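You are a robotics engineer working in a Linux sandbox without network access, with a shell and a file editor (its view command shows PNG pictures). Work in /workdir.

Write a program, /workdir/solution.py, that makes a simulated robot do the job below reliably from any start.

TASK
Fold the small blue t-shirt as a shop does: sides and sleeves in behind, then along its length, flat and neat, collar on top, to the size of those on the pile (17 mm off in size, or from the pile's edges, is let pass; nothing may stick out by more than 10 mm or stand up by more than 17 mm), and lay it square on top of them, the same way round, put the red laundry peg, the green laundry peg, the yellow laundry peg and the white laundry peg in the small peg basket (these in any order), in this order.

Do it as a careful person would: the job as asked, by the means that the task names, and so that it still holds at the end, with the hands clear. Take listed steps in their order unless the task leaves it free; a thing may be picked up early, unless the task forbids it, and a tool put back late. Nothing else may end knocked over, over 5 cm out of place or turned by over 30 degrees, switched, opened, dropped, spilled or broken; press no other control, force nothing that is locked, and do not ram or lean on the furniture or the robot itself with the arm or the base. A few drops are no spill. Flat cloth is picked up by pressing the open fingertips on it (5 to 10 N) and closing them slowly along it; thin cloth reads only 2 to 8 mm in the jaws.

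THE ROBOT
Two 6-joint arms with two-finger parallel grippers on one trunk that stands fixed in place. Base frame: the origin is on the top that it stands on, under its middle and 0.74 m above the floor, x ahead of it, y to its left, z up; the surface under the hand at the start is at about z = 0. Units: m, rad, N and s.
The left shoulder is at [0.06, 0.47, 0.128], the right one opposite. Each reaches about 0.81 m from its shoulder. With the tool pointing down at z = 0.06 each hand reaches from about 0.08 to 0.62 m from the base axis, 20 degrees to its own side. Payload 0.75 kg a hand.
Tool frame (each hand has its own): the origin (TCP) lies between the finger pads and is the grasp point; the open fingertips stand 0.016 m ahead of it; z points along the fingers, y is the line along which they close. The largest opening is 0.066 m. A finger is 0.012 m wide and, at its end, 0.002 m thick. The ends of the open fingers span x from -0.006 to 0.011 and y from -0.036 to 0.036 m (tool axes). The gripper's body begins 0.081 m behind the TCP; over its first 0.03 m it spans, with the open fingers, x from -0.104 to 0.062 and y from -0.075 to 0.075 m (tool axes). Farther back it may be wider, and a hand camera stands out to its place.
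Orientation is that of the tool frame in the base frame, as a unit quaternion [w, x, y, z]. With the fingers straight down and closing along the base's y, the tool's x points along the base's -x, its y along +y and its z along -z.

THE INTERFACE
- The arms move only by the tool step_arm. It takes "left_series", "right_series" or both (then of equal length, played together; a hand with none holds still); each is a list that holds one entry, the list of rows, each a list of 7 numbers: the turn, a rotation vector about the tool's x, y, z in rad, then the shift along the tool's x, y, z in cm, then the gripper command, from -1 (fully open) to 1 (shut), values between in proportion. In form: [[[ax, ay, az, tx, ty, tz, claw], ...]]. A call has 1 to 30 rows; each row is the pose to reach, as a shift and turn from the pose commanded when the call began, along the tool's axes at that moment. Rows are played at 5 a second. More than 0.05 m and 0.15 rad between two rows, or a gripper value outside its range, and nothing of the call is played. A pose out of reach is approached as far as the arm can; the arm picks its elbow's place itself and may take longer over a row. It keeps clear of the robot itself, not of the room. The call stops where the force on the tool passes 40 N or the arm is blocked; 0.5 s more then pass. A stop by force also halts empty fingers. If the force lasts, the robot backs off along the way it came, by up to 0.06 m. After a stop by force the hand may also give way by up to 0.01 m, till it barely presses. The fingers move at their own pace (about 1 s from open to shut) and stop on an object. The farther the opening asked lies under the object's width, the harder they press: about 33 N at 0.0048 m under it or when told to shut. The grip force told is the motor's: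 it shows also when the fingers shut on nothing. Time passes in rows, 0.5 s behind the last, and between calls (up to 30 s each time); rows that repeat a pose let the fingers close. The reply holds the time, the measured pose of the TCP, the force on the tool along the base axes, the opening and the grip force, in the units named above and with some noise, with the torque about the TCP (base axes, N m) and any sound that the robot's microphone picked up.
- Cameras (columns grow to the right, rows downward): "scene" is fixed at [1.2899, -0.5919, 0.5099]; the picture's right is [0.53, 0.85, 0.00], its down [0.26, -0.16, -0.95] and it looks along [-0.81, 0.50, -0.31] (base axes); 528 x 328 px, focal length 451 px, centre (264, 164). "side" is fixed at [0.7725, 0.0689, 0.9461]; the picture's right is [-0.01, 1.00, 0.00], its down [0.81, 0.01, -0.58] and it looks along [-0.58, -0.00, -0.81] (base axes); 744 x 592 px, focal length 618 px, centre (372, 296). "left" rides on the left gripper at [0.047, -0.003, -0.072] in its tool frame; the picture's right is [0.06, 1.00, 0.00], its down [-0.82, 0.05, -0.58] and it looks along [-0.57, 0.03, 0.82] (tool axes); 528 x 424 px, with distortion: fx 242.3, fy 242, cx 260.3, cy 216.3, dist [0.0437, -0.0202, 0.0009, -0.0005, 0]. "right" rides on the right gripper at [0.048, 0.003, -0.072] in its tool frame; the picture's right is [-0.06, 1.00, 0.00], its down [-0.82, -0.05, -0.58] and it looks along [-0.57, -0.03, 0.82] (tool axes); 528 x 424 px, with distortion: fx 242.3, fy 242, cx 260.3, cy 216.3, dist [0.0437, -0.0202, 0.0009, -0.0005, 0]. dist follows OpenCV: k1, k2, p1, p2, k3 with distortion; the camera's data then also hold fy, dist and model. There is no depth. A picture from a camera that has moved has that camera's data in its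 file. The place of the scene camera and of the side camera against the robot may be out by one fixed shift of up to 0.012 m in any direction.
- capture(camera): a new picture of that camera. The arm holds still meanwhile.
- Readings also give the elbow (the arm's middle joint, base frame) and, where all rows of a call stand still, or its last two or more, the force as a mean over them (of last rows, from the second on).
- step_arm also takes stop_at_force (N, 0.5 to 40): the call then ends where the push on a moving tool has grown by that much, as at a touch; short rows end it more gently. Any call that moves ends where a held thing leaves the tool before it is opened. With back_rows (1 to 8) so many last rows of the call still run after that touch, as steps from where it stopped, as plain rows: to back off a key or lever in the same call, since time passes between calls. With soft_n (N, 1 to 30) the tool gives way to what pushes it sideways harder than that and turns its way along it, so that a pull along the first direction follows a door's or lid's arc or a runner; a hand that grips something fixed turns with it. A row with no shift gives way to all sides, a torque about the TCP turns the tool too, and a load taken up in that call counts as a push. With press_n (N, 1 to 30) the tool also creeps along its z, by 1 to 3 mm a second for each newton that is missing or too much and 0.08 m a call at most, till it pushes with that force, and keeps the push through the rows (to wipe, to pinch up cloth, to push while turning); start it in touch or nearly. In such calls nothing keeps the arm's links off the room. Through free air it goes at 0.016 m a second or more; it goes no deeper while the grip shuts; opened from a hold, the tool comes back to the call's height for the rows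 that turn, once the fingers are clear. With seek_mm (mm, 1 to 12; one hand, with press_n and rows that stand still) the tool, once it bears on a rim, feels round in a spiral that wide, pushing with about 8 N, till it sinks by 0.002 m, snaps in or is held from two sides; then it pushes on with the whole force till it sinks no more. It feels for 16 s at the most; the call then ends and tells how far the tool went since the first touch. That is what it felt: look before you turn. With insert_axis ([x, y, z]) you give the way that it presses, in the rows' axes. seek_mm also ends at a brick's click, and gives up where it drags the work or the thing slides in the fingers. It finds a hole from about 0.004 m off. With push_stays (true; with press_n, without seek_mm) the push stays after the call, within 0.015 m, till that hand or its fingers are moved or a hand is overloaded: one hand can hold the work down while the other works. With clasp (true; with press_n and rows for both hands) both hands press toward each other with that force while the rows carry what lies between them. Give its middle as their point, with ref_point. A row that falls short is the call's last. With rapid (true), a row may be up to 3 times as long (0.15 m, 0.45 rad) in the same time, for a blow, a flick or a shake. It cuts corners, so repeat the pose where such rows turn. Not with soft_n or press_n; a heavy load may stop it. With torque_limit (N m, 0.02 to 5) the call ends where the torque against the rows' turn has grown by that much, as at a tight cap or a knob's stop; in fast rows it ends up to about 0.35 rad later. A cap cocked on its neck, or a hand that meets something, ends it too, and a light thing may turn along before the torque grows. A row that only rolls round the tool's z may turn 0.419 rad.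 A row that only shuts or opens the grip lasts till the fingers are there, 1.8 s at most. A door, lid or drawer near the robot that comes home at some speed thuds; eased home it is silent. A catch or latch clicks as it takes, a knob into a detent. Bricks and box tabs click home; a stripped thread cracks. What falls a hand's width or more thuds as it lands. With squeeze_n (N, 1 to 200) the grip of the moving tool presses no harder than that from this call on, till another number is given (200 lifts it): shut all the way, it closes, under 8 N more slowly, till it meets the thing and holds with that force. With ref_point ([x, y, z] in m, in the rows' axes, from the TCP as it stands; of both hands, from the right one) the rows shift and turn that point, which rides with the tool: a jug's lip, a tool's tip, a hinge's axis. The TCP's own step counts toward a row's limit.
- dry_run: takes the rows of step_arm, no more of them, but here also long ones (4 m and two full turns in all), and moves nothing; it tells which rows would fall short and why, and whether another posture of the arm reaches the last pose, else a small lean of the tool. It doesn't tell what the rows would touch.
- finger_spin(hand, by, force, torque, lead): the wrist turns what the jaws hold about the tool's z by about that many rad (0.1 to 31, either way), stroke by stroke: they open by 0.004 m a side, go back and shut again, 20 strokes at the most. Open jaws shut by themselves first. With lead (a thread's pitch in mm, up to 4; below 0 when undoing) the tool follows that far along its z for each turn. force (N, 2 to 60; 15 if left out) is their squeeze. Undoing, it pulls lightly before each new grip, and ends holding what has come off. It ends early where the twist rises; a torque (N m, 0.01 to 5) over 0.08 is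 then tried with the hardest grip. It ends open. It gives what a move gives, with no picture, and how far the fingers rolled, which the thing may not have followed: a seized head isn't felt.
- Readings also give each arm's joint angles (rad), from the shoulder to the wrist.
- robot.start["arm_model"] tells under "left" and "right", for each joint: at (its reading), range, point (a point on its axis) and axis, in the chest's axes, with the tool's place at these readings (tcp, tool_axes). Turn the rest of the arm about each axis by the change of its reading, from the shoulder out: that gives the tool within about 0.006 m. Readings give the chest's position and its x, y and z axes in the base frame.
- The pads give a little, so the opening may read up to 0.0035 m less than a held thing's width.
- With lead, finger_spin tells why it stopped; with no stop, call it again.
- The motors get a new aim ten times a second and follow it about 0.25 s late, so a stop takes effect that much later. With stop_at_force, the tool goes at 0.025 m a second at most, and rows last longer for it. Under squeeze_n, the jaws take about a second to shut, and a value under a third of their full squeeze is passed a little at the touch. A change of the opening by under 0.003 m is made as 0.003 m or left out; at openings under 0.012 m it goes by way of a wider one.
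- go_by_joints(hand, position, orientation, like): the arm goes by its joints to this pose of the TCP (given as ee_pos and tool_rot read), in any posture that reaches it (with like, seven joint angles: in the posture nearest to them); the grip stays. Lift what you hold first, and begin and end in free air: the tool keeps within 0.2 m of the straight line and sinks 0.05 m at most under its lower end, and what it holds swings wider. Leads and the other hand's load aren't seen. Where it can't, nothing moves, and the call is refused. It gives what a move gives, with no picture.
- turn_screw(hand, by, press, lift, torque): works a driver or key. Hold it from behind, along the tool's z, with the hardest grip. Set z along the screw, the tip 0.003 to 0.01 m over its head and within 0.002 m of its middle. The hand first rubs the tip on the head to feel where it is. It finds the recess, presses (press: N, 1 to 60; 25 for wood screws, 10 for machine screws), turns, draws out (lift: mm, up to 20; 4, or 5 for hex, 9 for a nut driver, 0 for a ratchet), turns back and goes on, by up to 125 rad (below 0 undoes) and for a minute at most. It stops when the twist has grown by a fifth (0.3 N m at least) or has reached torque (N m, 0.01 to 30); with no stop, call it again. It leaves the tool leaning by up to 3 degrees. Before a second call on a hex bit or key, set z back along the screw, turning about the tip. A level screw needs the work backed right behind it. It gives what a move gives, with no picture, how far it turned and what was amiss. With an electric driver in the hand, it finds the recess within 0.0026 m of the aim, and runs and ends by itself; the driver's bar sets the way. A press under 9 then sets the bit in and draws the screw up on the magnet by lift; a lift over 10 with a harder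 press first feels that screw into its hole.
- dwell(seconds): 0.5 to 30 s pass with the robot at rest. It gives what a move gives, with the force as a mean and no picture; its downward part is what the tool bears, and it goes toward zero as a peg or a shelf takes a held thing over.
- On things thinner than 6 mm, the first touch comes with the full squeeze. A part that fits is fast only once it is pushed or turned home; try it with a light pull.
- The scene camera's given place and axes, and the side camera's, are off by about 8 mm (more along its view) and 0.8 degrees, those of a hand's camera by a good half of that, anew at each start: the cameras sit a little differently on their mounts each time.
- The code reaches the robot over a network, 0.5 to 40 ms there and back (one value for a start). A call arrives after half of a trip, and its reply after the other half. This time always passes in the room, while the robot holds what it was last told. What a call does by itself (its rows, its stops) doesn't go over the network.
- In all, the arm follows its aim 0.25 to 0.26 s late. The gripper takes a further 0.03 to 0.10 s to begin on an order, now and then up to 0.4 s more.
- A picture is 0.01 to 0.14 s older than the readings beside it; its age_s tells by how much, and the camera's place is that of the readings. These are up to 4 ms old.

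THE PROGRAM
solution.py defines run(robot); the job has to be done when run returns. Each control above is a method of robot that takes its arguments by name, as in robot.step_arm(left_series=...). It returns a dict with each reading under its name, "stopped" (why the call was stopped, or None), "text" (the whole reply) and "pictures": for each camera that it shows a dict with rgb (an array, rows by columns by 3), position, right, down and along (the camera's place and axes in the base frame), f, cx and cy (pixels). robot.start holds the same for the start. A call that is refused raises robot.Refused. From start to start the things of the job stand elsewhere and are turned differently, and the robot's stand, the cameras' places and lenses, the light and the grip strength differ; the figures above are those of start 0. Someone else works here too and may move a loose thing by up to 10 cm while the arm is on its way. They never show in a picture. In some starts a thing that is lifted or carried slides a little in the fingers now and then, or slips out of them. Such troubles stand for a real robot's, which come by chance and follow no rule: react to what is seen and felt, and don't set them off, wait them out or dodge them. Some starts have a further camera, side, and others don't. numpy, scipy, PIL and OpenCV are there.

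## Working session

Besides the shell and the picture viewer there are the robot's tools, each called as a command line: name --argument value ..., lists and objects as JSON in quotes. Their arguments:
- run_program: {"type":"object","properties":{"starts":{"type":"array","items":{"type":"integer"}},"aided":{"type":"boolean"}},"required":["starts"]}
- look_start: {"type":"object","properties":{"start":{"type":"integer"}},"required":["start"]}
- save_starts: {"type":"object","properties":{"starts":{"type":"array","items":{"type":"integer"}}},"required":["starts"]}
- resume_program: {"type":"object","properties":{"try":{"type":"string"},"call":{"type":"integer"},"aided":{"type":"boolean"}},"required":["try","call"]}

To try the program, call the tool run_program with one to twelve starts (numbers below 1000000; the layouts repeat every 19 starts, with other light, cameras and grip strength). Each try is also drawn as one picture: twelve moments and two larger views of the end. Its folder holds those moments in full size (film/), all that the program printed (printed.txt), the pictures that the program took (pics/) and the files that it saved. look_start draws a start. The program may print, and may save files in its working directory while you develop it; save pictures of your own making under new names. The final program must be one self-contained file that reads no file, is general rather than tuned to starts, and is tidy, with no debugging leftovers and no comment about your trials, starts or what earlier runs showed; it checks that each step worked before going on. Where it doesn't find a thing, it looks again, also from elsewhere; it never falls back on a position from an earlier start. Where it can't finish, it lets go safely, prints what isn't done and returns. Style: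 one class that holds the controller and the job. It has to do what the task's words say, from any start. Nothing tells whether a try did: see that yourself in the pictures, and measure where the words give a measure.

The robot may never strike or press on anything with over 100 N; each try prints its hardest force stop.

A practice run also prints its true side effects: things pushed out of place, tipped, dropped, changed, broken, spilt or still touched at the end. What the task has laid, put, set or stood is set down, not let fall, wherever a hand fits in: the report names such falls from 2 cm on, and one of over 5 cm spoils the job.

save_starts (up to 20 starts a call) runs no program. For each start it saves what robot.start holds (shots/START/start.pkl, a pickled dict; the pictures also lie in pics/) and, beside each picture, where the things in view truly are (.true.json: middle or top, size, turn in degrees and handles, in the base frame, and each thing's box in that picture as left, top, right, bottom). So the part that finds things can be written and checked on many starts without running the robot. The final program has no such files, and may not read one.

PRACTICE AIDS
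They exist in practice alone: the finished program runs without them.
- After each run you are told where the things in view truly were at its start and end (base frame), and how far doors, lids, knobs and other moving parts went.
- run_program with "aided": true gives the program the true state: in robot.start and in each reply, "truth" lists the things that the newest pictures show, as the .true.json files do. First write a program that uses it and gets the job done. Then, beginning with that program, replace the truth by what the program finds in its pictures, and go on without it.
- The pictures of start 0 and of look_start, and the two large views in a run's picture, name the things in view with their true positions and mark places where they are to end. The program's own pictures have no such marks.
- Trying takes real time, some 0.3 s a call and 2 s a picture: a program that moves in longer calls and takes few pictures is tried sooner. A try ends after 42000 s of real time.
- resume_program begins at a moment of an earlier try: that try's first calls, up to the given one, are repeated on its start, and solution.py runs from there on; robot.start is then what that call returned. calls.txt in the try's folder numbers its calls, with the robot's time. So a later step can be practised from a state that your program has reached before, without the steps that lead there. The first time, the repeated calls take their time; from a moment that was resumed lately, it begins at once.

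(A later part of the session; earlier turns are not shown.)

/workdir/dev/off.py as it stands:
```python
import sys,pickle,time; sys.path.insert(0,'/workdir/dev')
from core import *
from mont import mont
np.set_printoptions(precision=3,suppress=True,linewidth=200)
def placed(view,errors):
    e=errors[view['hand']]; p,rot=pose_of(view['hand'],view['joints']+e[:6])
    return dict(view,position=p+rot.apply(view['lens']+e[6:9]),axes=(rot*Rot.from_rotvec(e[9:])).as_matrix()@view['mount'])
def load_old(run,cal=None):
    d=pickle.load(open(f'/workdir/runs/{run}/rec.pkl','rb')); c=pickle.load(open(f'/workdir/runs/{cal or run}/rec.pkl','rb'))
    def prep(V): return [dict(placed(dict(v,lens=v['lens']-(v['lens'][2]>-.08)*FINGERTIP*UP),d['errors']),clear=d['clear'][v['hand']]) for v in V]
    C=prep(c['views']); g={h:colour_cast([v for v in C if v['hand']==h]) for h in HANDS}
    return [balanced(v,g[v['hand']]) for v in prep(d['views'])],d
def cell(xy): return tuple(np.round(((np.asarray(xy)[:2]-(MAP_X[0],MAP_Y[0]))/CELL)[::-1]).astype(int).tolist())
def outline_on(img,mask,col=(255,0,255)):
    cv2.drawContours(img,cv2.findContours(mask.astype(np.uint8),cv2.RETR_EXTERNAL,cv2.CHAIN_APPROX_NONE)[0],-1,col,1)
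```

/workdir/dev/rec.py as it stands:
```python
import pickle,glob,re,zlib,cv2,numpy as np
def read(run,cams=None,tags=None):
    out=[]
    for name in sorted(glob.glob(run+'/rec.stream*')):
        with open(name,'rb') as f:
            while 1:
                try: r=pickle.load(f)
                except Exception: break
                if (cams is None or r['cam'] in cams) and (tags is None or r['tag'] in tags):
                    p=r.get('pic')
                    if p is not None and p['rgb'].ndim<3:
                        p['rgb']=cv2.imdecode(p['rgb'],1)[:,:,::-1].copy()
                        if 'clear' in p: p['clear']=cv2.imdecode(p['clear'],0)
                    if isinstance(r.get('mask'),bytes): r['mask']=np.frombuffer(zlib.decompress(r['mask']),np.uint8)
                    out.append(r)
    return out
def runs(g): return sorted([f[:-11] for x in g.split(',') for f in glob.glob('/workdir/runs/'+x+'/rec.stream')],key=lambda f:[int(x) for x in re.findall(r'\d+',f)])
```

```bash
cd /workdir; ls runs | tail -15; tail -5 dev/truth.txt
```

```text
038_start159
038_start160
038_start161
039_start162
039_start163
039_start164
039_start165
039_start166
039_start167
039_start168
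039_start169
039_start170
039_start171
039_start172
039_start173
169 .337 .588 106
170 .277 .304 79
171 .315 .523 94
172 .323 .437 91
173 .324 .537 60
```

```bash
cd /workdir; cp dev/core.py solution.py; cp -r dev/parts dev/parts_040; python3 -c "import ast;ast.parse(open('solution.py').read())"
```

```text
(no output)
```

run_program --starts '[174,175,176,177,178,179,180,181,182,183,184,185]'

```text
start 174: the program ran to its end; ended at 959 s after 711 calls; force stops 0; side effects: none; picture: runs/040_start174/film.png
truly, at the start (base frame, m): small blue t-shirt middle [0.346, 0.126, 0.033], its own corners (two of the hem, then the upper outer ends) [[0.372, 0.065, 0.002], [0.376, 0.098, 0.001], [0.297, 0.182, 0.001], [0.405, 0.067, 0.001]], the middle of its top edge [0.335, 0.071, 0.03], 21% lying open; red laundry peg middle [0.318, -0.419, 0.008], turned 63.0 degrees; small peg basket top [0.205, -0.214, 0.006], turned -111.0 degrees; green laundry peg middle [0.4, -0.315, 0.008], turned 82.0 degrees; yellow laundry peg middle [0.394, -0.218, 0.008], turned 173.0 degrees; white laundry peg middle [0.403, -0.15, 0.008], turned -53.0 degrees; small peg basket middle [0.205, -0.214, 0.027], turned 69.0 degrees
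truly, at the end (base frame, m): small blue t-shirt middle [0.371, 0.486, 0.053], its own corners (two of the hem, then the upper outer ends) [[0.306, 0.411, 0.049], [0.294, 0.498, 0.047], [0.322, 0.419, 0.059], [0.33, 0.538, 0.05]], the middle of its top edge [0.251, 0.463, 0.043], 28% lying open; red laundry peg middle [0.153, -0.215, 0.014], turned 92.0 degrees; small peg basket top [0.198, -0.212, 0.006], turned -106.0 degrees; green laundry peg middle [0.177, -0.218, 0.014], turned 90.0 degrees; yellow laundry peg middle [0.202, -0.214, 0.014], turned 89.0 degrees; white laundry peg middle [0.229, -0.217, 0.014], turned -90.0 degrees; folded yellow t-shirt middle [0.359, 0.48, 0.031], turned 100.0 degrees; folded cream t-shirt middle [0.352, 0.471, 0.01], turned 97.0 degrees; small peg basket middle [0.198, -0.212, 0.027], turned 74.0 degrees
spread_shirt: the move ended early (stopped in row 1 (right hand): the held thing left the tool; the commanded pose is now the measured one)
lay_on_pile: the fingers do not hold all layers

start 175: the program ran to its end; ended at 1485 s after 972 calls; force stops 0; side effects: none; picture: runs/040_start175/film.png
truly, at the start (base frame, m): small blue t-shirt middle [0.237, 0.077, 0.033], its own corners (two of the hem, then the upper outer ends) [[0.242, 0.011, 0.002], [0.257, 0.041, 0.001], [0.209, 0.146, 0.001], [0.274, 0.003, 0.001]], the middle of its top edge [0.208, 0.028, 0.03], 21% lying open; red laundry peg middle [0.413, -0.316, 0.008], turned -35.0 degrees; small peg basket top [0.163, -0.274, 0.006], turned -90.0 degrees; green laundry peg middle [0.445, -0.25, 0.008], turned -179.0 degrees; yellow laundry peg middle [0.312, -0.277, 0.008], turned 157.0 degrees; white laundry peg middle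 [0.407, -0.107, 0.008], turned 53.0 degrees; small peg basket middle [0.163, -0.274, 0.027], turned 90.0 degrees
truly, at the end (base frame, m): small blue t-shirt middle [0.383, 0.515, 0.053], its own corners (two of the hem, then the upper outer ends) [[0.314, 0.462, 0.05], [0.308, 0.512, 0.048], [0.334, 0.447, 0.061], [0.366, 0.449, 0.05]], the middle of its top edge [0.262, 0.515, 0.043], 28% lying open; red laundry peg middle [0.115, -0.259, 0.014], turned 92.0 degrees; small peg basket top [0.157, -0.259, 0.006], turned -107.0 degrees; green laundry peg middle [0.14, -0.259, 0.014], turned -90.0 degrees; yellow laundry peg middle [0.165, -0.259, 0.014], turned -91.0 degrees; white laundry peg middle [0.192, -0.261, 0.014], turned 90.0 degrees; folded yellow t-shirt middle [0.373, 0.516, 0.031], turned 99.0 degrees; folded cream t-shirt middle [0.359, 0.506, 0.01], turned 98.0 degrees; small peg basket middle [0.157, -0.259, 0.027], turned 73.0 degrees
spread_shirt: the fingers are empty
spread_shirt: the move ended early (stopped in row 1 (right hand): the held thing left the tool; the commanded pose is now the measured one)
fold_and_stack: its front is not on top
spread_shirt: the fingers are empty

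start 176: the program ran to its end; ended at 326 s after 205 calls; force stops 0; side effects: none; picture: runs/040_start176/film.png
truly, at the start (base frame, m): small blue t-shirt middle [0.328, 0.038, 0.033], its own corners (two of the hem, then the upper outer ends) [[0.343, -0.027, 0.002], [0.353, 0.005, 0.001], [0.29, 0.102, 0.001], [0.376, -0.031, 0.001]], the middle of its top edge [0.307, -0.015, 0.03], 21% lying open; red laundry peg middle [0.331, -0.476, 0.008], turned -37.0 degrees; small peg basket top [0.107, -0.212, 0.006], turned -65.0 degrees; green laundry peg middle [0.42, -0.399, 0.008], turned 154.0 degrees; yellow laundry peg middle [0.277, -0.331, 0.008], turned -86.0 degrees; white laundry peg middle [0.416, -0.293, 0.008], turned 114.0 degrees; folded yellow t-shirt middle [0.303, 0.367, 0.031], turned 90.0 degrees; small peg basket middle [0.107, -0.212, 0.027], turned 115.0 degrees
truly, at the end (base frame, m): small blue t-shirt middle [0.321, 0.041, 0.024], its own corners (two of the hem, then the upper outer ends) [[0.343, -0.027, 0.002], [0.353, 0.005, 0.001], [0.287, 0.104, 0.001], [0.38, -0.031, 0.003]], the middle of its top edge [0.286, -0.031, 0.005], 22% lying open; red laundry peg middle [0.068, -0.212, 0.014], turned 91.0 degrees; small peg basket top [0.108, -0.212, 0.006], turned -70.0 degrees; green laundry peg middle [0.091, -0.212, 0.014], turned -91.0 degrees; yellow laundry peg middle [0.114, -0.211, 0.014], turned -90.0 degrees; white laundry peg middle [0.14, -0.213, 0.014], turned -90.0 degrees; folded yellow t-shirt middle [0.303, 0.367, 0.031], turned 90.0 degrees; folded cream t-shirt middle [0.293, 0.364, 0.01], turned 87.0 degrees; small peg basket middle [0.108, -0.212, 0.027], turned 110.0 degrees
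clear_pegs: the white peg is not in the fingers
clear_pegs: the white peg is no longer there
clear_pegs: the white peg is no longer there
clear_pegs: the white peg is no longer there
put_shirt_away: clear_pegs keeps going wrong
Not done: the shirt does not lie neatly folded on the pile.
stow_pegs: the white peg is no longer there
stow_pegs: the white peg is no longer there
stow_pegs: the white peg is not in the fingers

start 177: the program ran to its end; ended at 944 s after 696 calls; force stops 0; side effects: none; picture: runs/040_start177/film.png
truly, at the start (base frame, m): small blue t-shirt middle [0.294, 0.206, 0.033], its own corners (two of the hem, then the upper outer ends) [[0.309, 0.141, 0.002], [0.319, 0.173, 0.001], [0.256, 0.27, 0.001], [0.342, 0.137, 0.001]], the middle of its top edge [0.273, 0.153, 0.031], 21% lying open; red laundry peg middle [0.392, -0.358, 0.008], turned 178.0 degrees; small peg basket top [0.207, -0.194, 0.006], turned -74.0 degrees; green laundry peg middle [0.435, -0.269, 0.008], turned -174.0 degrees; yellow laundry peg middle [0.433, -0.178, 0.008], turned -12.0 degrees; white laundry peg middle [0.424, 0.032, 0.008], turned -179.0 degrees; small peg basket middle [0.207, -0.194, 0.027], turned 106.0 degrees
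truly, at the end (base frame, m): small blue t-shirt middle [0.335, 0.569, 0.054], its own corners (two of the hem, then the upper outer ends) [[0.247, 0.567, 0.051], [0.281, 0.629, 0.051], [0.259, 0.558, 0.057], [0.317, 0.581, 0.046]], the middle of its top edge [0.229, 0.615, 0.043], 29% lying open; red laundry peg middle [0.162, -0.192, 0.014], turned -91.0 degrees; small peg basket top [0.204, -0.191, 0.006], turned -71.0 degrees; green laundry peg middle [0.187, -0.192, 0.014], turned -90.0 degrees; yellow laundry peg middle [0.211, -0.193, 0.014], turned 90.0 degrees; white laundry peg middle [0.237, -0.192, 0.014], turned 90.0 degrees; small peg basket middle [0.204, -0.191, 0.027], turned 109.0 degrees; folded yellow t-shirt middle [0.326, 0.575, 0.031], turned 65.0 degrees; folded cream t-shirt middle [0.32, 0.571, 0.01], turned 65.0 degrees
spread_shirt: the fingers are empty
fold_length: the move ended early (stopped in row 1 (right hand): the held thing left the tool; the commanded pose is now the measured one)

start 178: the program ran to its end; ended at 925 s after 688 calls; force stops 0; side effects: none; picture: runs/040_start178/film.png
truly, at the start (base frame, m): small blue t-shirt middle [0.302, 0.192, 0.033], its own corners (two of the hem, then the upper outer ends) [[0.31, 0.127, 0.002], [0.323, 0.157, 0.001], [0.27, 0.26, 0.001], [0.342, 0.12, 0.001]], the middle of its top edge [0.275, 0.142, 0.031], 20% lying open; red laundry peg middle [0.283, -0.188, 0.008], turned -127.0 degrees; small peg basket top [0.135, -0.188, 0.006], turned -95.0 degrees; green laundry peg middle [0.424, -0.253, 0.008], turned 171.0 degrees; yellow laundry peg middle [0.457, -0.17, 0.008], turned 161.0 degrees; white laundry peg middle [0.418, 0.057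, 0.008], turned -70.0 degrees; small peg basket middle [0.135, -0.188, 0.027], turned 85.0 degrees; folded yellow t-shirt middle [0.337, 0.403, 0.031], turned 89.0 degrees; folded cream t-shirt middle [0.327, 0.401, 0.01], turned 86.0 degrees
truly, at the end (base frame, m): small blue t-shirt middle [0.349, 0.399, 0.054], its own corners (two of the hem, then the upper outer ends) [[0.262, 0.369, 0.048], [0.253, 0.444, 0.052], [0.314, 0.338, 0.059], [0.354, 0.336, 0.05]], the middle of its top edge [0.242, 0.425, 0.047], 26% lying open; red laundry peg middle [0.091, -0.192, 0.014], turned -89.0 degrees; small peg basket top [0.132, -0.185, 0.006], turned -100.0 degrees; green laundry peg middle [0.115, -0.19, 0.014], turned 89.0 degrees; yellow laundry peg middle [0.139, -0.187, 0.014], turned -90.0 degrees; white laundry peg middle [0.165, -0.193, 0.014], turned 90.0 degrees; folded yellow t-shirt middle [0.339, 0.403, 0.031], turned 89.0 degrees; folded cream t-shirt middle [0.332, 0.404, 0.01], turned 89.0 degrees; small peg basket middle [0.132, -0.185, 0.027], turned 80.0 degrees

start 179: the program ran to its end; ended at 1774 s after 1138 calls; force stops 0; side effects: none; picture: runs/040_start179/film.png
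truly, at the start (base frame, m): small blue t-shirt middle [0.199, 0.111, 0.033], its own corners (two of the hem, then the upper outer ends) [[0.196, 0.044, 0.002], [0.214, 0.072, 0.001], [0.181, 0.183, 0.001], [0.226, 0.032, 0.001]], the middle of its top edge [0.164, 0.066, 0.03], 21% lying open; red laundry peg middle [0.253, -0.361, 0.008], turned 163.0 degrees; small peg basket top [0.082, -0.247, 0.006], turned -100.0 degrees; green laundry peg middle [0.292, -0.22, 0.008], turned 157.0 degrees; yellow laundry peg middle [0.419, -0.056, 0.008], turned -94.0 degrees; white laundry peg middle [0.298, -0.025, 0.008], turned -98.0 degrees; small peg basket middle [0.082, -0.247, 0.027], turned 80.0 degrees; folded yellow t-shirt middle [0.299, 0.395, 0.031], turned 87.0 degrees; folded cream t-shirt middle [0.289, 0.395, 0.01], turned 84.0 degrees
truly, at the end (base frame, m): small blue t-shirt middle [0.318, 0.396, 0.054], its own corners (two of the hem, then the upper outer ends) [[0.239, 0.367, 0.046], [0.236, 0.424, 0.052], [0.34, 0.411, 0.05], [0.258, 0.451, 0.064]], the middle of its top edge [0.197, 0.409, 0.043], 26% lying open; red laundry peg middle [0.047, -0.254, 0.014], turned -91.0 degrees; small peg basket top [0.085, -0.25, 0.006], turned -107.0 degrees; green laundry peg middle [0.069, -0.253, 0.014], turned 91.0 degrees; yellow laundry peg middle [0.094, -0.253, 0.014], turned -90.0 degrees; white laundry peg middle [0.122, -0.255, 0.014], turned 90.0 degrees; folded yellow t-shirt middle [0.306, 0.394, 0.031], turned 88.0 degrees; folded cream t-shirt middle [0.3, 0.396, 0.01], turned 87.0 degrees; small peg basket middle [0.085, -0.25, 0.027], turned 73.0 degrees
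spread_shirt: the fingers are empty
spread_shirt: the move ended early (stopped in row 1 (right hand): the held thing left the tool; the commanded pose is now the measured one)
fold_and_stack: its halves are not in line
spread_shirt: the fingers are empty
spread_shirt: the fingers are empty
fold_and_stack: its halves are not in line
spread_shirt: the fingers are empty

start 180: the program ran to its end; ended at 1124 s after 794 calls; force stops 0; side effects: none; picture: runs/040_start180/film.png
truly, at the start (base frame, m): small blue t-shirt middle [0.337, 0.1, 0.033], its own corners (two of the hem, then the upper outer ends) [[0.356, 0.036, 0.002], [0.364, 0.068, 0.001], [0.295, 0.161, 0.001], [0.389, 0.034, 0.001]], the middle of its top edge [0.319, 0.046, 0.031], 21% lying open; red laundry peg middle [0.473, -0.392, 0.008], turned 24.0 degrees; small peg basket top [0.215, -0.223, 0.006], turned -52.0 degrees; green laundry peg middle [0.413, -0.3, 0.008], turned 178.0 degrees; yellow laundry peg middle [0.394, -0.145, 0.008], turned -72.0 degrees; white laundry peg middle [0.47, -0.069, 0.008], turned 77.0 degrees; small peg basket middle [0.215, -0.223, 0.027], turned 128.0 degrees
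truly, at the end (base frame, m): small blue t-shirt middle [0.342, 0.598, 0.054], its own corners (two of the hem, then the upper outer ends) [[0.268, 0.553, 0.048], [0.256, 0.621, 0.057], [0.319, 0.672, 0.049], [0.28, 0.641, 0.064]], the middle of its top edge [0.229, 0.569, 0.043], 28% lying open; red laundry peg middle [0.179, -0.243, 0.014], turned 90.0 degrees; small peg basket top [0.221, -0.242, 0.006], turned -34.0 degrees; green laundry peg middle [0.203, -0.243, 0.014], turned -90.0 degrees; yellow laundry peg middle [0.228, -0.243, 0.014], turned -90.0 degrees; white laundry peg middle [0.254, -0.242, 0.014], turned -89.0 degrees; small peg basket middle [0.221, -0.242, 0.027], turned 146.0 degrees; folded yellow t-shirt middle [0.334, 0.59, 0.031], turned 101.0 degrees; folded cream t-shirt middle [0.325, 0.58, 0.01], turned 99.0 degrees
fold_and_stack: something sticks out
spread_shirt: the fingers are empty

start 181: the program ran to its end; ended at 1121 s after 788 calls; force stops 0; side effects: none; picture: runs/040_start181/film.png
truly, at the start (base frame, m): small blue t-shirt middle [0.313, 0.108, 0.033], its own corners (two of the hem, then the upper outer ends) [[0.311, 0.042, 0.002], [0.328, 0.07, 0.001], [0.292, 0.18, 0.001], [0.342, 0.03, 0.001]], the middle of its top edge [0.279, 0.063, 0.03], 20% lying open; red laundry peg middle [0.351, -0.359, 0.008], turned 96.0 degrees; small peg basket top [0.2, -0.183, 0.006], turned -80.0 degrees; green laundry peg middle [0.423, -0.275, 0.008], turned 152.0 degrees; yellow laundry peg middle [0.414, -0.206, 0.008], turned -173.0 degrees; white laundry peg middle [0.441, -0.11, 0.008], turned -152.0 degrees; folded yellow t-shirt middle [0.325, 0.534, 0.031], turned 68.0 degrees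; folded cream t-shirt middle [0.315, 0.53, 0.01], turned 66.0 degrees; small peg basket middle [0.2, -0.183, 0.027], turned 100.0 degrees
truly, at the end (base frame, m): small blue t-shirt middle [0.353, 0.542, 0.054], its own corners (two of the hem, then the upper outer ends) [[0.265, 0.546, 0.052], [0.281, 0.617, 0.055], [0.378, 0.551, 0.049], [0.329, 0.601, 0.066]], the middle of its top edge [0.246, 0.578, 0.043], 27% lying open; red laundry peg middle [0.154, -0.181, 0.014], turned 88.0 degrees; small peg basket top [0.196, -0.181, 0.006], turned -71.0 degrees; green laundry peg middle [0.175, -0.182, 0.014], turned -92.0 degrees; yellow laundry peg middle [0.2, -0.182, 0.014], turned -91.0 degrees; white laundry peg middle [0.227, -0.179, 0.014], turned -90.0 degrees; folded yellow t-shirt middle [0.341, 0.542, 0.031], turned 70.0 degrees; folded cream t-shirt middle [0.336, 0.543, 0.01], turned 69.0 degrees; small peg basket middle [0.196, -0.181, 0.027], turned 109.0 degrees
spread_shirt: the move ended early (stopped in row 1 (right hand): the held thing left the tool; the commanded pose is now the measured one)

start 182: the program ran to its end; ended at 4056 s after 2896 calls; force stops 0; side effects: none; picture: runs/040_start182/film.png
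truly, at the start (base frame, m): small blue t-shirt middle [0.278, 0.207, 0.033], its own corners (two of the hem, then the upper outer ends) [[0.253, 0.145, 0.002], [0.279, 0.166, 0.001], [0.284, 0.281, 0.001], [0.278, 0.123, 0.001]], the middle of its top edge [0.231, 0.176, 0.03], 21% lying open; red laundry peg middle [0.431, -0.376, 0.008], turned -166.0 degrees; small peg basket top [0.16, -0.257, 0.006], turned -103.0 degrees; green laundry peg middle [0.375, -0.272, 0.008], turned -67.0 degrees; yellow laundry peg middle [0.439, -0.156, 0.008], turned -151.0 degrees; white laundry peg middle [0.319, -0.145, 0.008], turned -82.0 degrees; small peg basket middle [0.16, -0.257, 0.027], turned 77.0 degrees
truly, at the end (base frame, m): small blue t-shirt middle [0.329, 0.461, 0.054], its own corners (two of the hem, then the upper outer ends) [[0.256, 0.431, 0.052], [0.254, 0.476, 0.049], [0.279, 0.398, 0.062], [0.338, 0.435, 0.05]], the middle of its top edge [0.221, 0.41, 0.043], 28% lying open; red laundry peg middle [0.121, -0.257, 0.014], turned -92.0 degrees; small peg basket top [0.161, -0.254, 0.006], turned -107.0 degrees; green laundry peg middle [0.145, -0.257, 0.014], turned -92.0 degrees; yellow laundry peg middle [0.172, -0.255, 0.014], turned -92.0 degrees; white laundry peg middle [0.199, -0.258, 0.014], turned -92.0 degrees; folded yellow t-shirt middle [0.319, 0.463, 0.031], turned 107.0 degrees; folded cream t-shirt middle [0.31, 0.456, 0.01], turned 105.0 degrees; small peg basket middle [0.161, -0.254, 0.027], turned 73.0 degrees
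fold_and_stack: something stands up
spread_shirt: the fingers are empty
lay_on_pile: the fingers do not hold all layers
fold_and_stack: it is not of the pile's size, its halves are not in line
spread_shirt: the fingers are empty
spread_shirt: the fingers are empty
spread_shirt: the fingers are empty
fold_and_stack: the shirt does not come flat
fold_and_stack: something stands up
spread_shirt: the fingers are empty
spread_shirt: the fingers are empty
fold_and_stack: the shirt does not come flat
fold_and_stack: its halves are not in line
put_shirt_away: fold_and_stack keeps going wrong
Not done: the shirt does not lie neatly folded on the pile.

start 183: the program ran to its end; ended at 3402 s after 2360 calls; force stops 0; side effects: none; picture: runs/040_start183/film.png
truly, at the start (base frame, m): small blue t-shirt middle [0.258, 0.165, 0.033], its own corners (two of the hem, then the upper outer ends) [[0.25, 0.099, 0.002], [0.27, 0.126, 0.001], [0.244, 0.238, 0.001], [0.28, 0.084, 0.001]], the middle of its top edge [0.22, 0.123, 0.031], 20% lying open; red laundry peg middle [0.393, -0.415, 0.008], turned -17.0 degrees; small peg basket top [0.218, -0.185, 0.006], turned -98.0 degrees; green laundry peg middle [0.439, -0.294, 0.008], turned 53.0 degrees; yellow laundry peg middle [0.476, -0.22, 0.008], turned -164.0 degrees; white laundry peg middle [0.459, -0.026, 0.008], turned 100.0 degrees; small peg basket middle [0.218, -0.185, 0.027], turned 82.0 degrees
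truly, at the end (base frame, m): small blue t-shirt middle [0.329, 0.534, 0.054], its own corners (two of the hem, then the upper outer ends) [[0.243, 0.507, 0.048], [0.244, 0.556, 0.054], [0.358, 0.548, 0.05], [0.275, 0.586, 0.06]], the middle of its top edge [0.213, 0.549, 0.043], 27% lying open; red laundry peg middle [0.172, -0.184, 0.014], turned 89.0 degrees; small peg basket top [0.215, -0.188, 0.006], turned -107.0 degrees; green laundry peg middle [0.194, -0.188, 0.014], turned 91.0 degrees; yellow laundry peg middle [0.219, -0.189, 0.014], turned -90.0 degrees; white laundry peg middle [0.246, -0.189, 0.014], turned -89.0 degrees; folded yellow t-shirt middle [0.321, 0.531, 0.031], turned 89.0 degrees; folded cream t-shirt middle [0.314, 0.53, 0.01], turned 88.0 degrees; small peg basket middle [0.215, -0.188, 0.027], turned 73.0 degrees
spread_shirt: the fingers are empty
fold_and_stack: it is not of the pile's size, its halves are not in line
spread_shirt: the fingers are empty
fold_and_stack: it is not square on the pile
spread_shirt: the move ended early (stopped in row 21 (left hand): the held thing left the tool; the commanded pose is now the measured one)
spread_shirt: the fingers are empty
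spread_shirt: the move ended early (stopped in row 20 (right hand): the held thing left the tool; the commanded pose is now the measured one)
spread_shirt: the fingers are empty
fold_and_stack: its halves are not in line
spread_shirt: the fingers are empty
spread_shirt: the move ended early (stopped in row 16 (left hand): the held thing left the tool; the commanded pose is now the measured one)
spread_shirt: the move ended early (stopped in row 1 (left hand): the held thing left the tool; the commanded pose is now the measured one)
fold_and_stack: it is not of the pile's size, something sticks out, its halves are not in line
spread_shirt: the fingers are empty

start 184: the program ran to its end; ended at 876 s after 626 calls; force stops 0; side effects: none; picture: runs/040_start184/film.png
truly, at the start (base frame, m): small blue t-shirt middle [0.231, 0.169, 0.033], its own corners (two of the hem, then the upper outer ends) [[0.243, 0.104, 0.002], [0.254, 0.135, 0.001], [0.195, 0.235, 0.001], [0.276, 0.099, 0.001]], the middle of its top edge [0.207, 0.118, 0.031], 21% lying open; red laundry peg middle [0.454, -0.224, 0.008], turned -32.0 degrees; small peg basket top [0.183, -0.258, 0.006], turned -123.0 degrees; green laundry peg middle [0.37, -0.282, 0.008], turned -54.0 degrees; yellow laundry peg middle [0.351, -0.118, 0.008], turned 71.0 degrees; white laundry peg middle [0.388, -0.017, 0.008], turned -139.0 degrees; small peg basket middle [0.183, -0.258, 0.027], turned 57.0 degrees
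truly, at the end (base frame, m): small blue t-shirt middle [0.363, 0.504, 0.054], its own corners (two of the hem, then the upper outer ends) [[0.29, 0.452, 0.05], [0.284, 0.523, 0.049], [0.295, 0.474, 0.062], [0.368, 0.468, 0.051]], the middle of its top edge [0.248, 0.491, 0.043], 29% lying open; red laundry peg middle [0.136, -0.252, 0.014], turned 90.0 degrees; small peg basket top [0.178, -0.255, 0.006], turned -107.0 degrees; green laundry peg middle [0.163, -0.25, 0.014], turned 90.0 degrees; yellow laundry peg middle [0.185, -0.26, 0.014], turned -91.0 degrees; white laundry peg middle [0.211, -0.255, 0.014], turned -90.0 degrees; folded yellow t-shirt middle [0.352, 0.502, 0.031], turned 93.0 degrees; folded cream t-shirt middle [0.342, 0.499, 0.01], turned 91.0 degrees; small peg basket middle [0.178, -0.255, 0.027], turned 73.0 degrees
spread_shirt: the move ended early (stopped in row 1 (right hand): the held thing left the tool; the commanded pose is now the measured one)

start 185: the program ran to its end; ended at 1790 s after 1320 calls; force stops 0; side effects: none; picture: runs/040_start185/film.png
truly, at the start (base frame, m): small blue t-shirt middle [0.272, 0.182, 0.033], its own corners (two of the hem, then the upper outer ends) [[0.285, 0.117, 0.002], [0.296, 0.148, 0.001], [0.235, 0.247, 0.001], [0.318, 0.113, 0.001]], the middle of its top edge [0.25, 0.13, 0.03], 21% lying open; red laundry peg middle [0.386, -0.334, 0.008], turned 48.0 degrees; small peg basket top [0.177, -0.234, 0.006], turned -63.0 degrees; green laundry peg middle [0.469, -0.187, 0.008], turned 11.0 degrees; yellow laundry peg middle [0.352, -0.23, 0.008], turned 52.0 degrees; white laundry peg middle [0.401, -0.119, 0.008], turned -167.0 degrees; small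 peg basket middle [0.177, -0.234, 0.027], turned 117.0 degrees
truly, at the end (base frame, m): small blue t-shirt middle [0.332, 0.58, 0.054], its own corners (two of the hem, then the upper outer ends) [[0.248, 0.558, 0.048], [0.256, 0.625, 0.048], [0.28, 0.524, 0.061], [0.308, 0.546, 0.05]], the middle of its top edge [0.214, 0.602, 0.043], 28% lying open; red laundry peg middle [0.129, -0.233, 0.014], turned 91.0 degrees; small peg basket top [0.171, -0.23, 0.006], turned -71.0 degrees; green laundry peg middle [0.152, -0.232, 0.014], turned 90.0 degrees; yellow laundry peg middle [0.176, -0.235, 0.014], turned 90.0 degrees; white laundry peg middle [0.202, -0.235, 0.014], turned -90.0 degrees; small peg basket middle [0.171, -0.23, 0.027], turned 109.0 degrees; folded yellow t-shirt middle [0.322, 0.583, 0.031], turned 83.0 degrees; folded cream t-shirt middle [0.315, 0.588, 0.01], turned 82.0 degrees
fold_and_stack: its halves are not in line
spread_shirt: the fingers are empty
spread_shirt: the fingers are empty
```

```bash
cd /workdir; cat >> dev/truth.txt <<E
174 .359 .480 100
175 .373 .516 99
177 .326 .575 65
178 .339 .403 89
179 .306 .394 88
180 .334 .590 101
181 .341 .542 70
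182 .319 .463 107
183 .321 .531 89
184 .352 .502 93
185 .322 .583 83
E
cat dev/pure.py; cat dev/pv.py; ls runs/040_start176 runs/040_start176/pics | head -80
```

```text
# pure.py runprefix : measures the end state of unaided runs from their saved pictures; truth.txt holds the true end poses
import sys,json,glob,re,pickle,os; sys.path.insert(0,'/workdir/dev')
from off import *
import rec as REC
ref={v['hand']:v for v in [r['pic'] for r in REC.read('/workdir/runs/038_start160',('view',))][:12]}
TRUE={int(l.split()[0]):list(map(float,l.split()[1:])) for l in open('/workdir/dev/truth.txt')}
def load(f):
    d=json.load(open(f[:-3]+'json')); h=f.split('_')[-1][:-4]; axes=np.array([d[k] for k in('right','down','along')]).T
    rot=Rot.from_matrix(axes@ref[h]['mount'].T); p=np.array(d['position'])-rot.apply(ref[h]['lens'])
    return dict({k:d[k] for k in('f','fy','cx','cy','dist')},rgb=cv2.imread(f)[:,:,::-1].copy(),hand=h,joints=joints_of(h,p,rot)[0],lens=ref[h]['lens'],mount=ref[h]['mount'])
ims=[]; size=330
for run in sorted(glob.glob('/workdir/runs/'+sys.argv[1])):
    n=int(run.split('start')[1]); F=sorted([f for f in glob.glob(run+'/pics/*.png') if re.search(r'/\d+_(left|right).png',f) and '/000_' not in f],key=lambda f:int(os.path.basename(f).split('_')[0]))
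    num=[int(l.split()[0]) for l in open(run+'/calls.txt') if 'capture' in l]; assert len(num)==len(F)
    c=ShirtFolder.__new__(ShirtFolder); c.errors={h:np.zeros(12) for h in HANDS}; c.clear={}; c.gains={}
    if os.path.exists(run+'/cal.pkl'): c.errors,c.clear,c.gains=pickle.load(open(run+'/cal.pkl','rb'))
    else:
        V=[load(f) for f in F[:24]]
        for h in HANDS: c.clear[h]=clear_of_fingers([v for v in V if v['hand']==h]); c.gains[h]=colour_cast([c.placed(v) for v in V if v['hand']==h])
        V=[balanced(c.placed(v),c.gains[v['hand']]) for v in V]; e=np.zeros(24)
        for gate,scales in ((0.11,(40,20,10,5,3,2,2)),(0.04,(3,2,1.5,1,1,1))):
            e,_=fit_arms(V,*match_views([c.placed(v) for v in V],gate),e,scales); c.errors=dict(zip(HANDS,e.reshape(2,12)))
        pickle.dump((c.errors,c.clear,c.gains),open(run+'/cal.pkl','wb'))
    see=lambda I:[balanced(c.placed(load(F[i])),c.gains[LEFT]) for i in I]
    G=[]
    for i,f in enumerate(F):
        if 'left' in f and i>=24:
            if G and G[-1][-1]==i-1 and num[i]-num[i-1]<=2: G[-1].append(i)
            else: G.append([i])
    G=[g for g in G if len(g)>1]
    ALL=np.ones((len(MAP_X),len(MAP_Y)),bool); aim=lambda v:(v['position']+v['axes'][:,2]*.3)
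    fours=[i for i,g in enumerate(G) if len(g)==4 and np.ptp([load(F[j])['joints'][0] for j in g])>0 and abs(see(g[:1])[0]['position'][1])<.12]
    k=fours[-1]; V=see(G[k]); j=max(i for i in range(k) if len(G[i])==2); VP=see(G[j])
    pile=rectangle_of(points_of(silhouette(VP,PILE_EDGE,is_yellow,ALL&(MAP_X[:,None]>.25))),0)[0]
    m=silhouette(V,.057,is_blue,near(pile[2],.22)); pk=measure_packet(V,m,.042,0)
    def edges(P,f):
        L=local(f,P); lo,hi=np.percentile(L,[.05,99.95],axis=0); return np.round(1000*np.r_[-lo[0]-PILE_SIZE[0]/2,hi[0]-PILE_SIZE[0]/2,-lo[1]-PILE_SIZE[1]/2,hi[1]-PILE_SIZE[1]/2]).astype(int)
    x,y,a=TRUE[n]; T=frame_of((x,y),a-90); VE=see(G[-1][-2:]); me=silhouette(VE,.057,is_blue,near(T[2],.22)); fe,se=rectangle_of(points_of(me),a-90)
    print(n,'size',np.round(pk.size*1000).astype(int),'edges',edges(points_of(m),pile),'turn %.1f'%wrap(heading(pk.frame[0])-heading(pile[0])),'out %.0f up %.0f top %.0f'%(1000*pk.sticks_out,1000*(np.nanmax(pk.heights)-np.nanmedian(pk.heights)),1000*np.nanmax(pk.heights)-42),faults_of(pk,pile) or 'ok',
          '| end vs true pile: size',np.round(se*1000).astype(int),'edges',edges(points_of(me),T),'turn %.1f'%wrap(heading(fe[0])-a+90),flush=True)
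    tab=[i for i in fours if see(G[i][:1])[0]['position'][0]<pile[2][0]-.15] if 0 else [i for i in fours if i>j][:1]
    pickle.dump(dict(pile=pile,stack=V,table=see(G[tab[0]]),first=see(G[fours[0]]),end=VE,T=T),open(run+'/views.pkl','wb'))
    kk=size/.30; s_,t_=np.meshgrid((np.arange(size)-size/2)/kk,(np.arange(size)-size/2)/kk,indexing='ij'); P=np.dstack([on(T,s_,t_),np.full(s_.shape,.06)]).astype(np.float32)
    v=VE[0]; im=cv2.remap(v['rgb'],project(v,P),None,cv2.INTER_CUBIC)[:,:,::-1].copy()
    q=(PILE_SIZE*kk/2).astype(int); cv2.rectangle(im,(size//2-q[1],size//2-q[0]),(size//2+q[1],size//2+q[0]),(0,0,255),1); cv2.putText(im,str(n),(2,12),0,.45,(0,255,255),1); ims.append(im)
mont(ims,4,'/workdir/dev/a.png')
# pv.py runglob keys size cols : top views saved by pure.py
import sys,glob,pickle; sys.path.insert(0,'/workdir/dev')
from off import *
size=int(sys.argv[3]); ims=[]; ALL=np.ones((len(MAP_X),len(MAP_Y)),bool)
for run in sorted(f for g in sys.argv[1].split(',') for f in glob.glob('/workdir/runs/'+g)):
    d=pickle.load(open(run+'/views.pkl','rb'))
    for key in sys.argv[2].split(','):
        V=d[key]; base=.042*(key in('stack','end')); m=silhouette(V,base+.015,is_blue,ALL); f,sz=rectangle_of(points_of(m),0); k=size/.27
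        s_,t_=np.meshgrid((np.arange(size)-size/2)/k,(np.arange(size)-size/2)/k,indexing='ij'); P=np.dstack([on(f,s_,t_),np.full(s_.shape,base+.015)]).astype(np.float32)
        v=V[0]; im=cv2.remap(v['rgb'],project(v,P),None,cv2.INTER_CUBIC)[:,:,::-1].copy()
        q=(PILE_SIZE*k/2).astype(int); cv2.rectangle(im,(size//2-q[1],size//2-q[0]),(size//2+q[1],size//2+q[0]),(0,0,255),1); cv2.putText(im,f'{run[-3:]} {key} {np.round(sz*1000).astype(int)}',(2,12),0,.45,(0,255,255),1); ims.append(im)
mont(ims,int(sys.argv[4]),'/workdir/dev/a.png')
runs/040_start176:
calls.txt
film
film.png
pics
printed.txt
solution.py

runs/040_start176/pics:
000_left.json
000_left.png
000_right.json
000_right.png
000_scene.json
000_scene.png
000_side.json
000_side.png
005_left.json
005_left.png
006_right.json
006_right.png
009_left.json
009_left.png
010_right.json
010_right.png
012_left.json
012_left.png
013_right.json
013_right.png
016_left.json
016_left.png
017_right.json
017_right.png
019_left.json
019_left.png
020_right.json
020_right.png
022_left.json
022_left.png
023_right.json
023_right.png
026_left.json
026_left.png
027_right.json
027_right.png
029_left.json
029_left.png
030_right.json
030_right.png
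033_left.json
033_left.png
034_right.json
034_right.png
036_left.json
036_left.png
037_right.json
037_right.png
040_left.json
040_left.png
041_right.json
041_right.png
043_left.json
043_left.png
044_right.json
044_right.png
048_left.json
048_left.png
050_left.json
050_left.png
054_left.json
054_left.png
056_left.json
056_left.png
058_left.json
058_left.png
059_right.json
059_right.png
063_right.json
063_right.png
065_right.json
```

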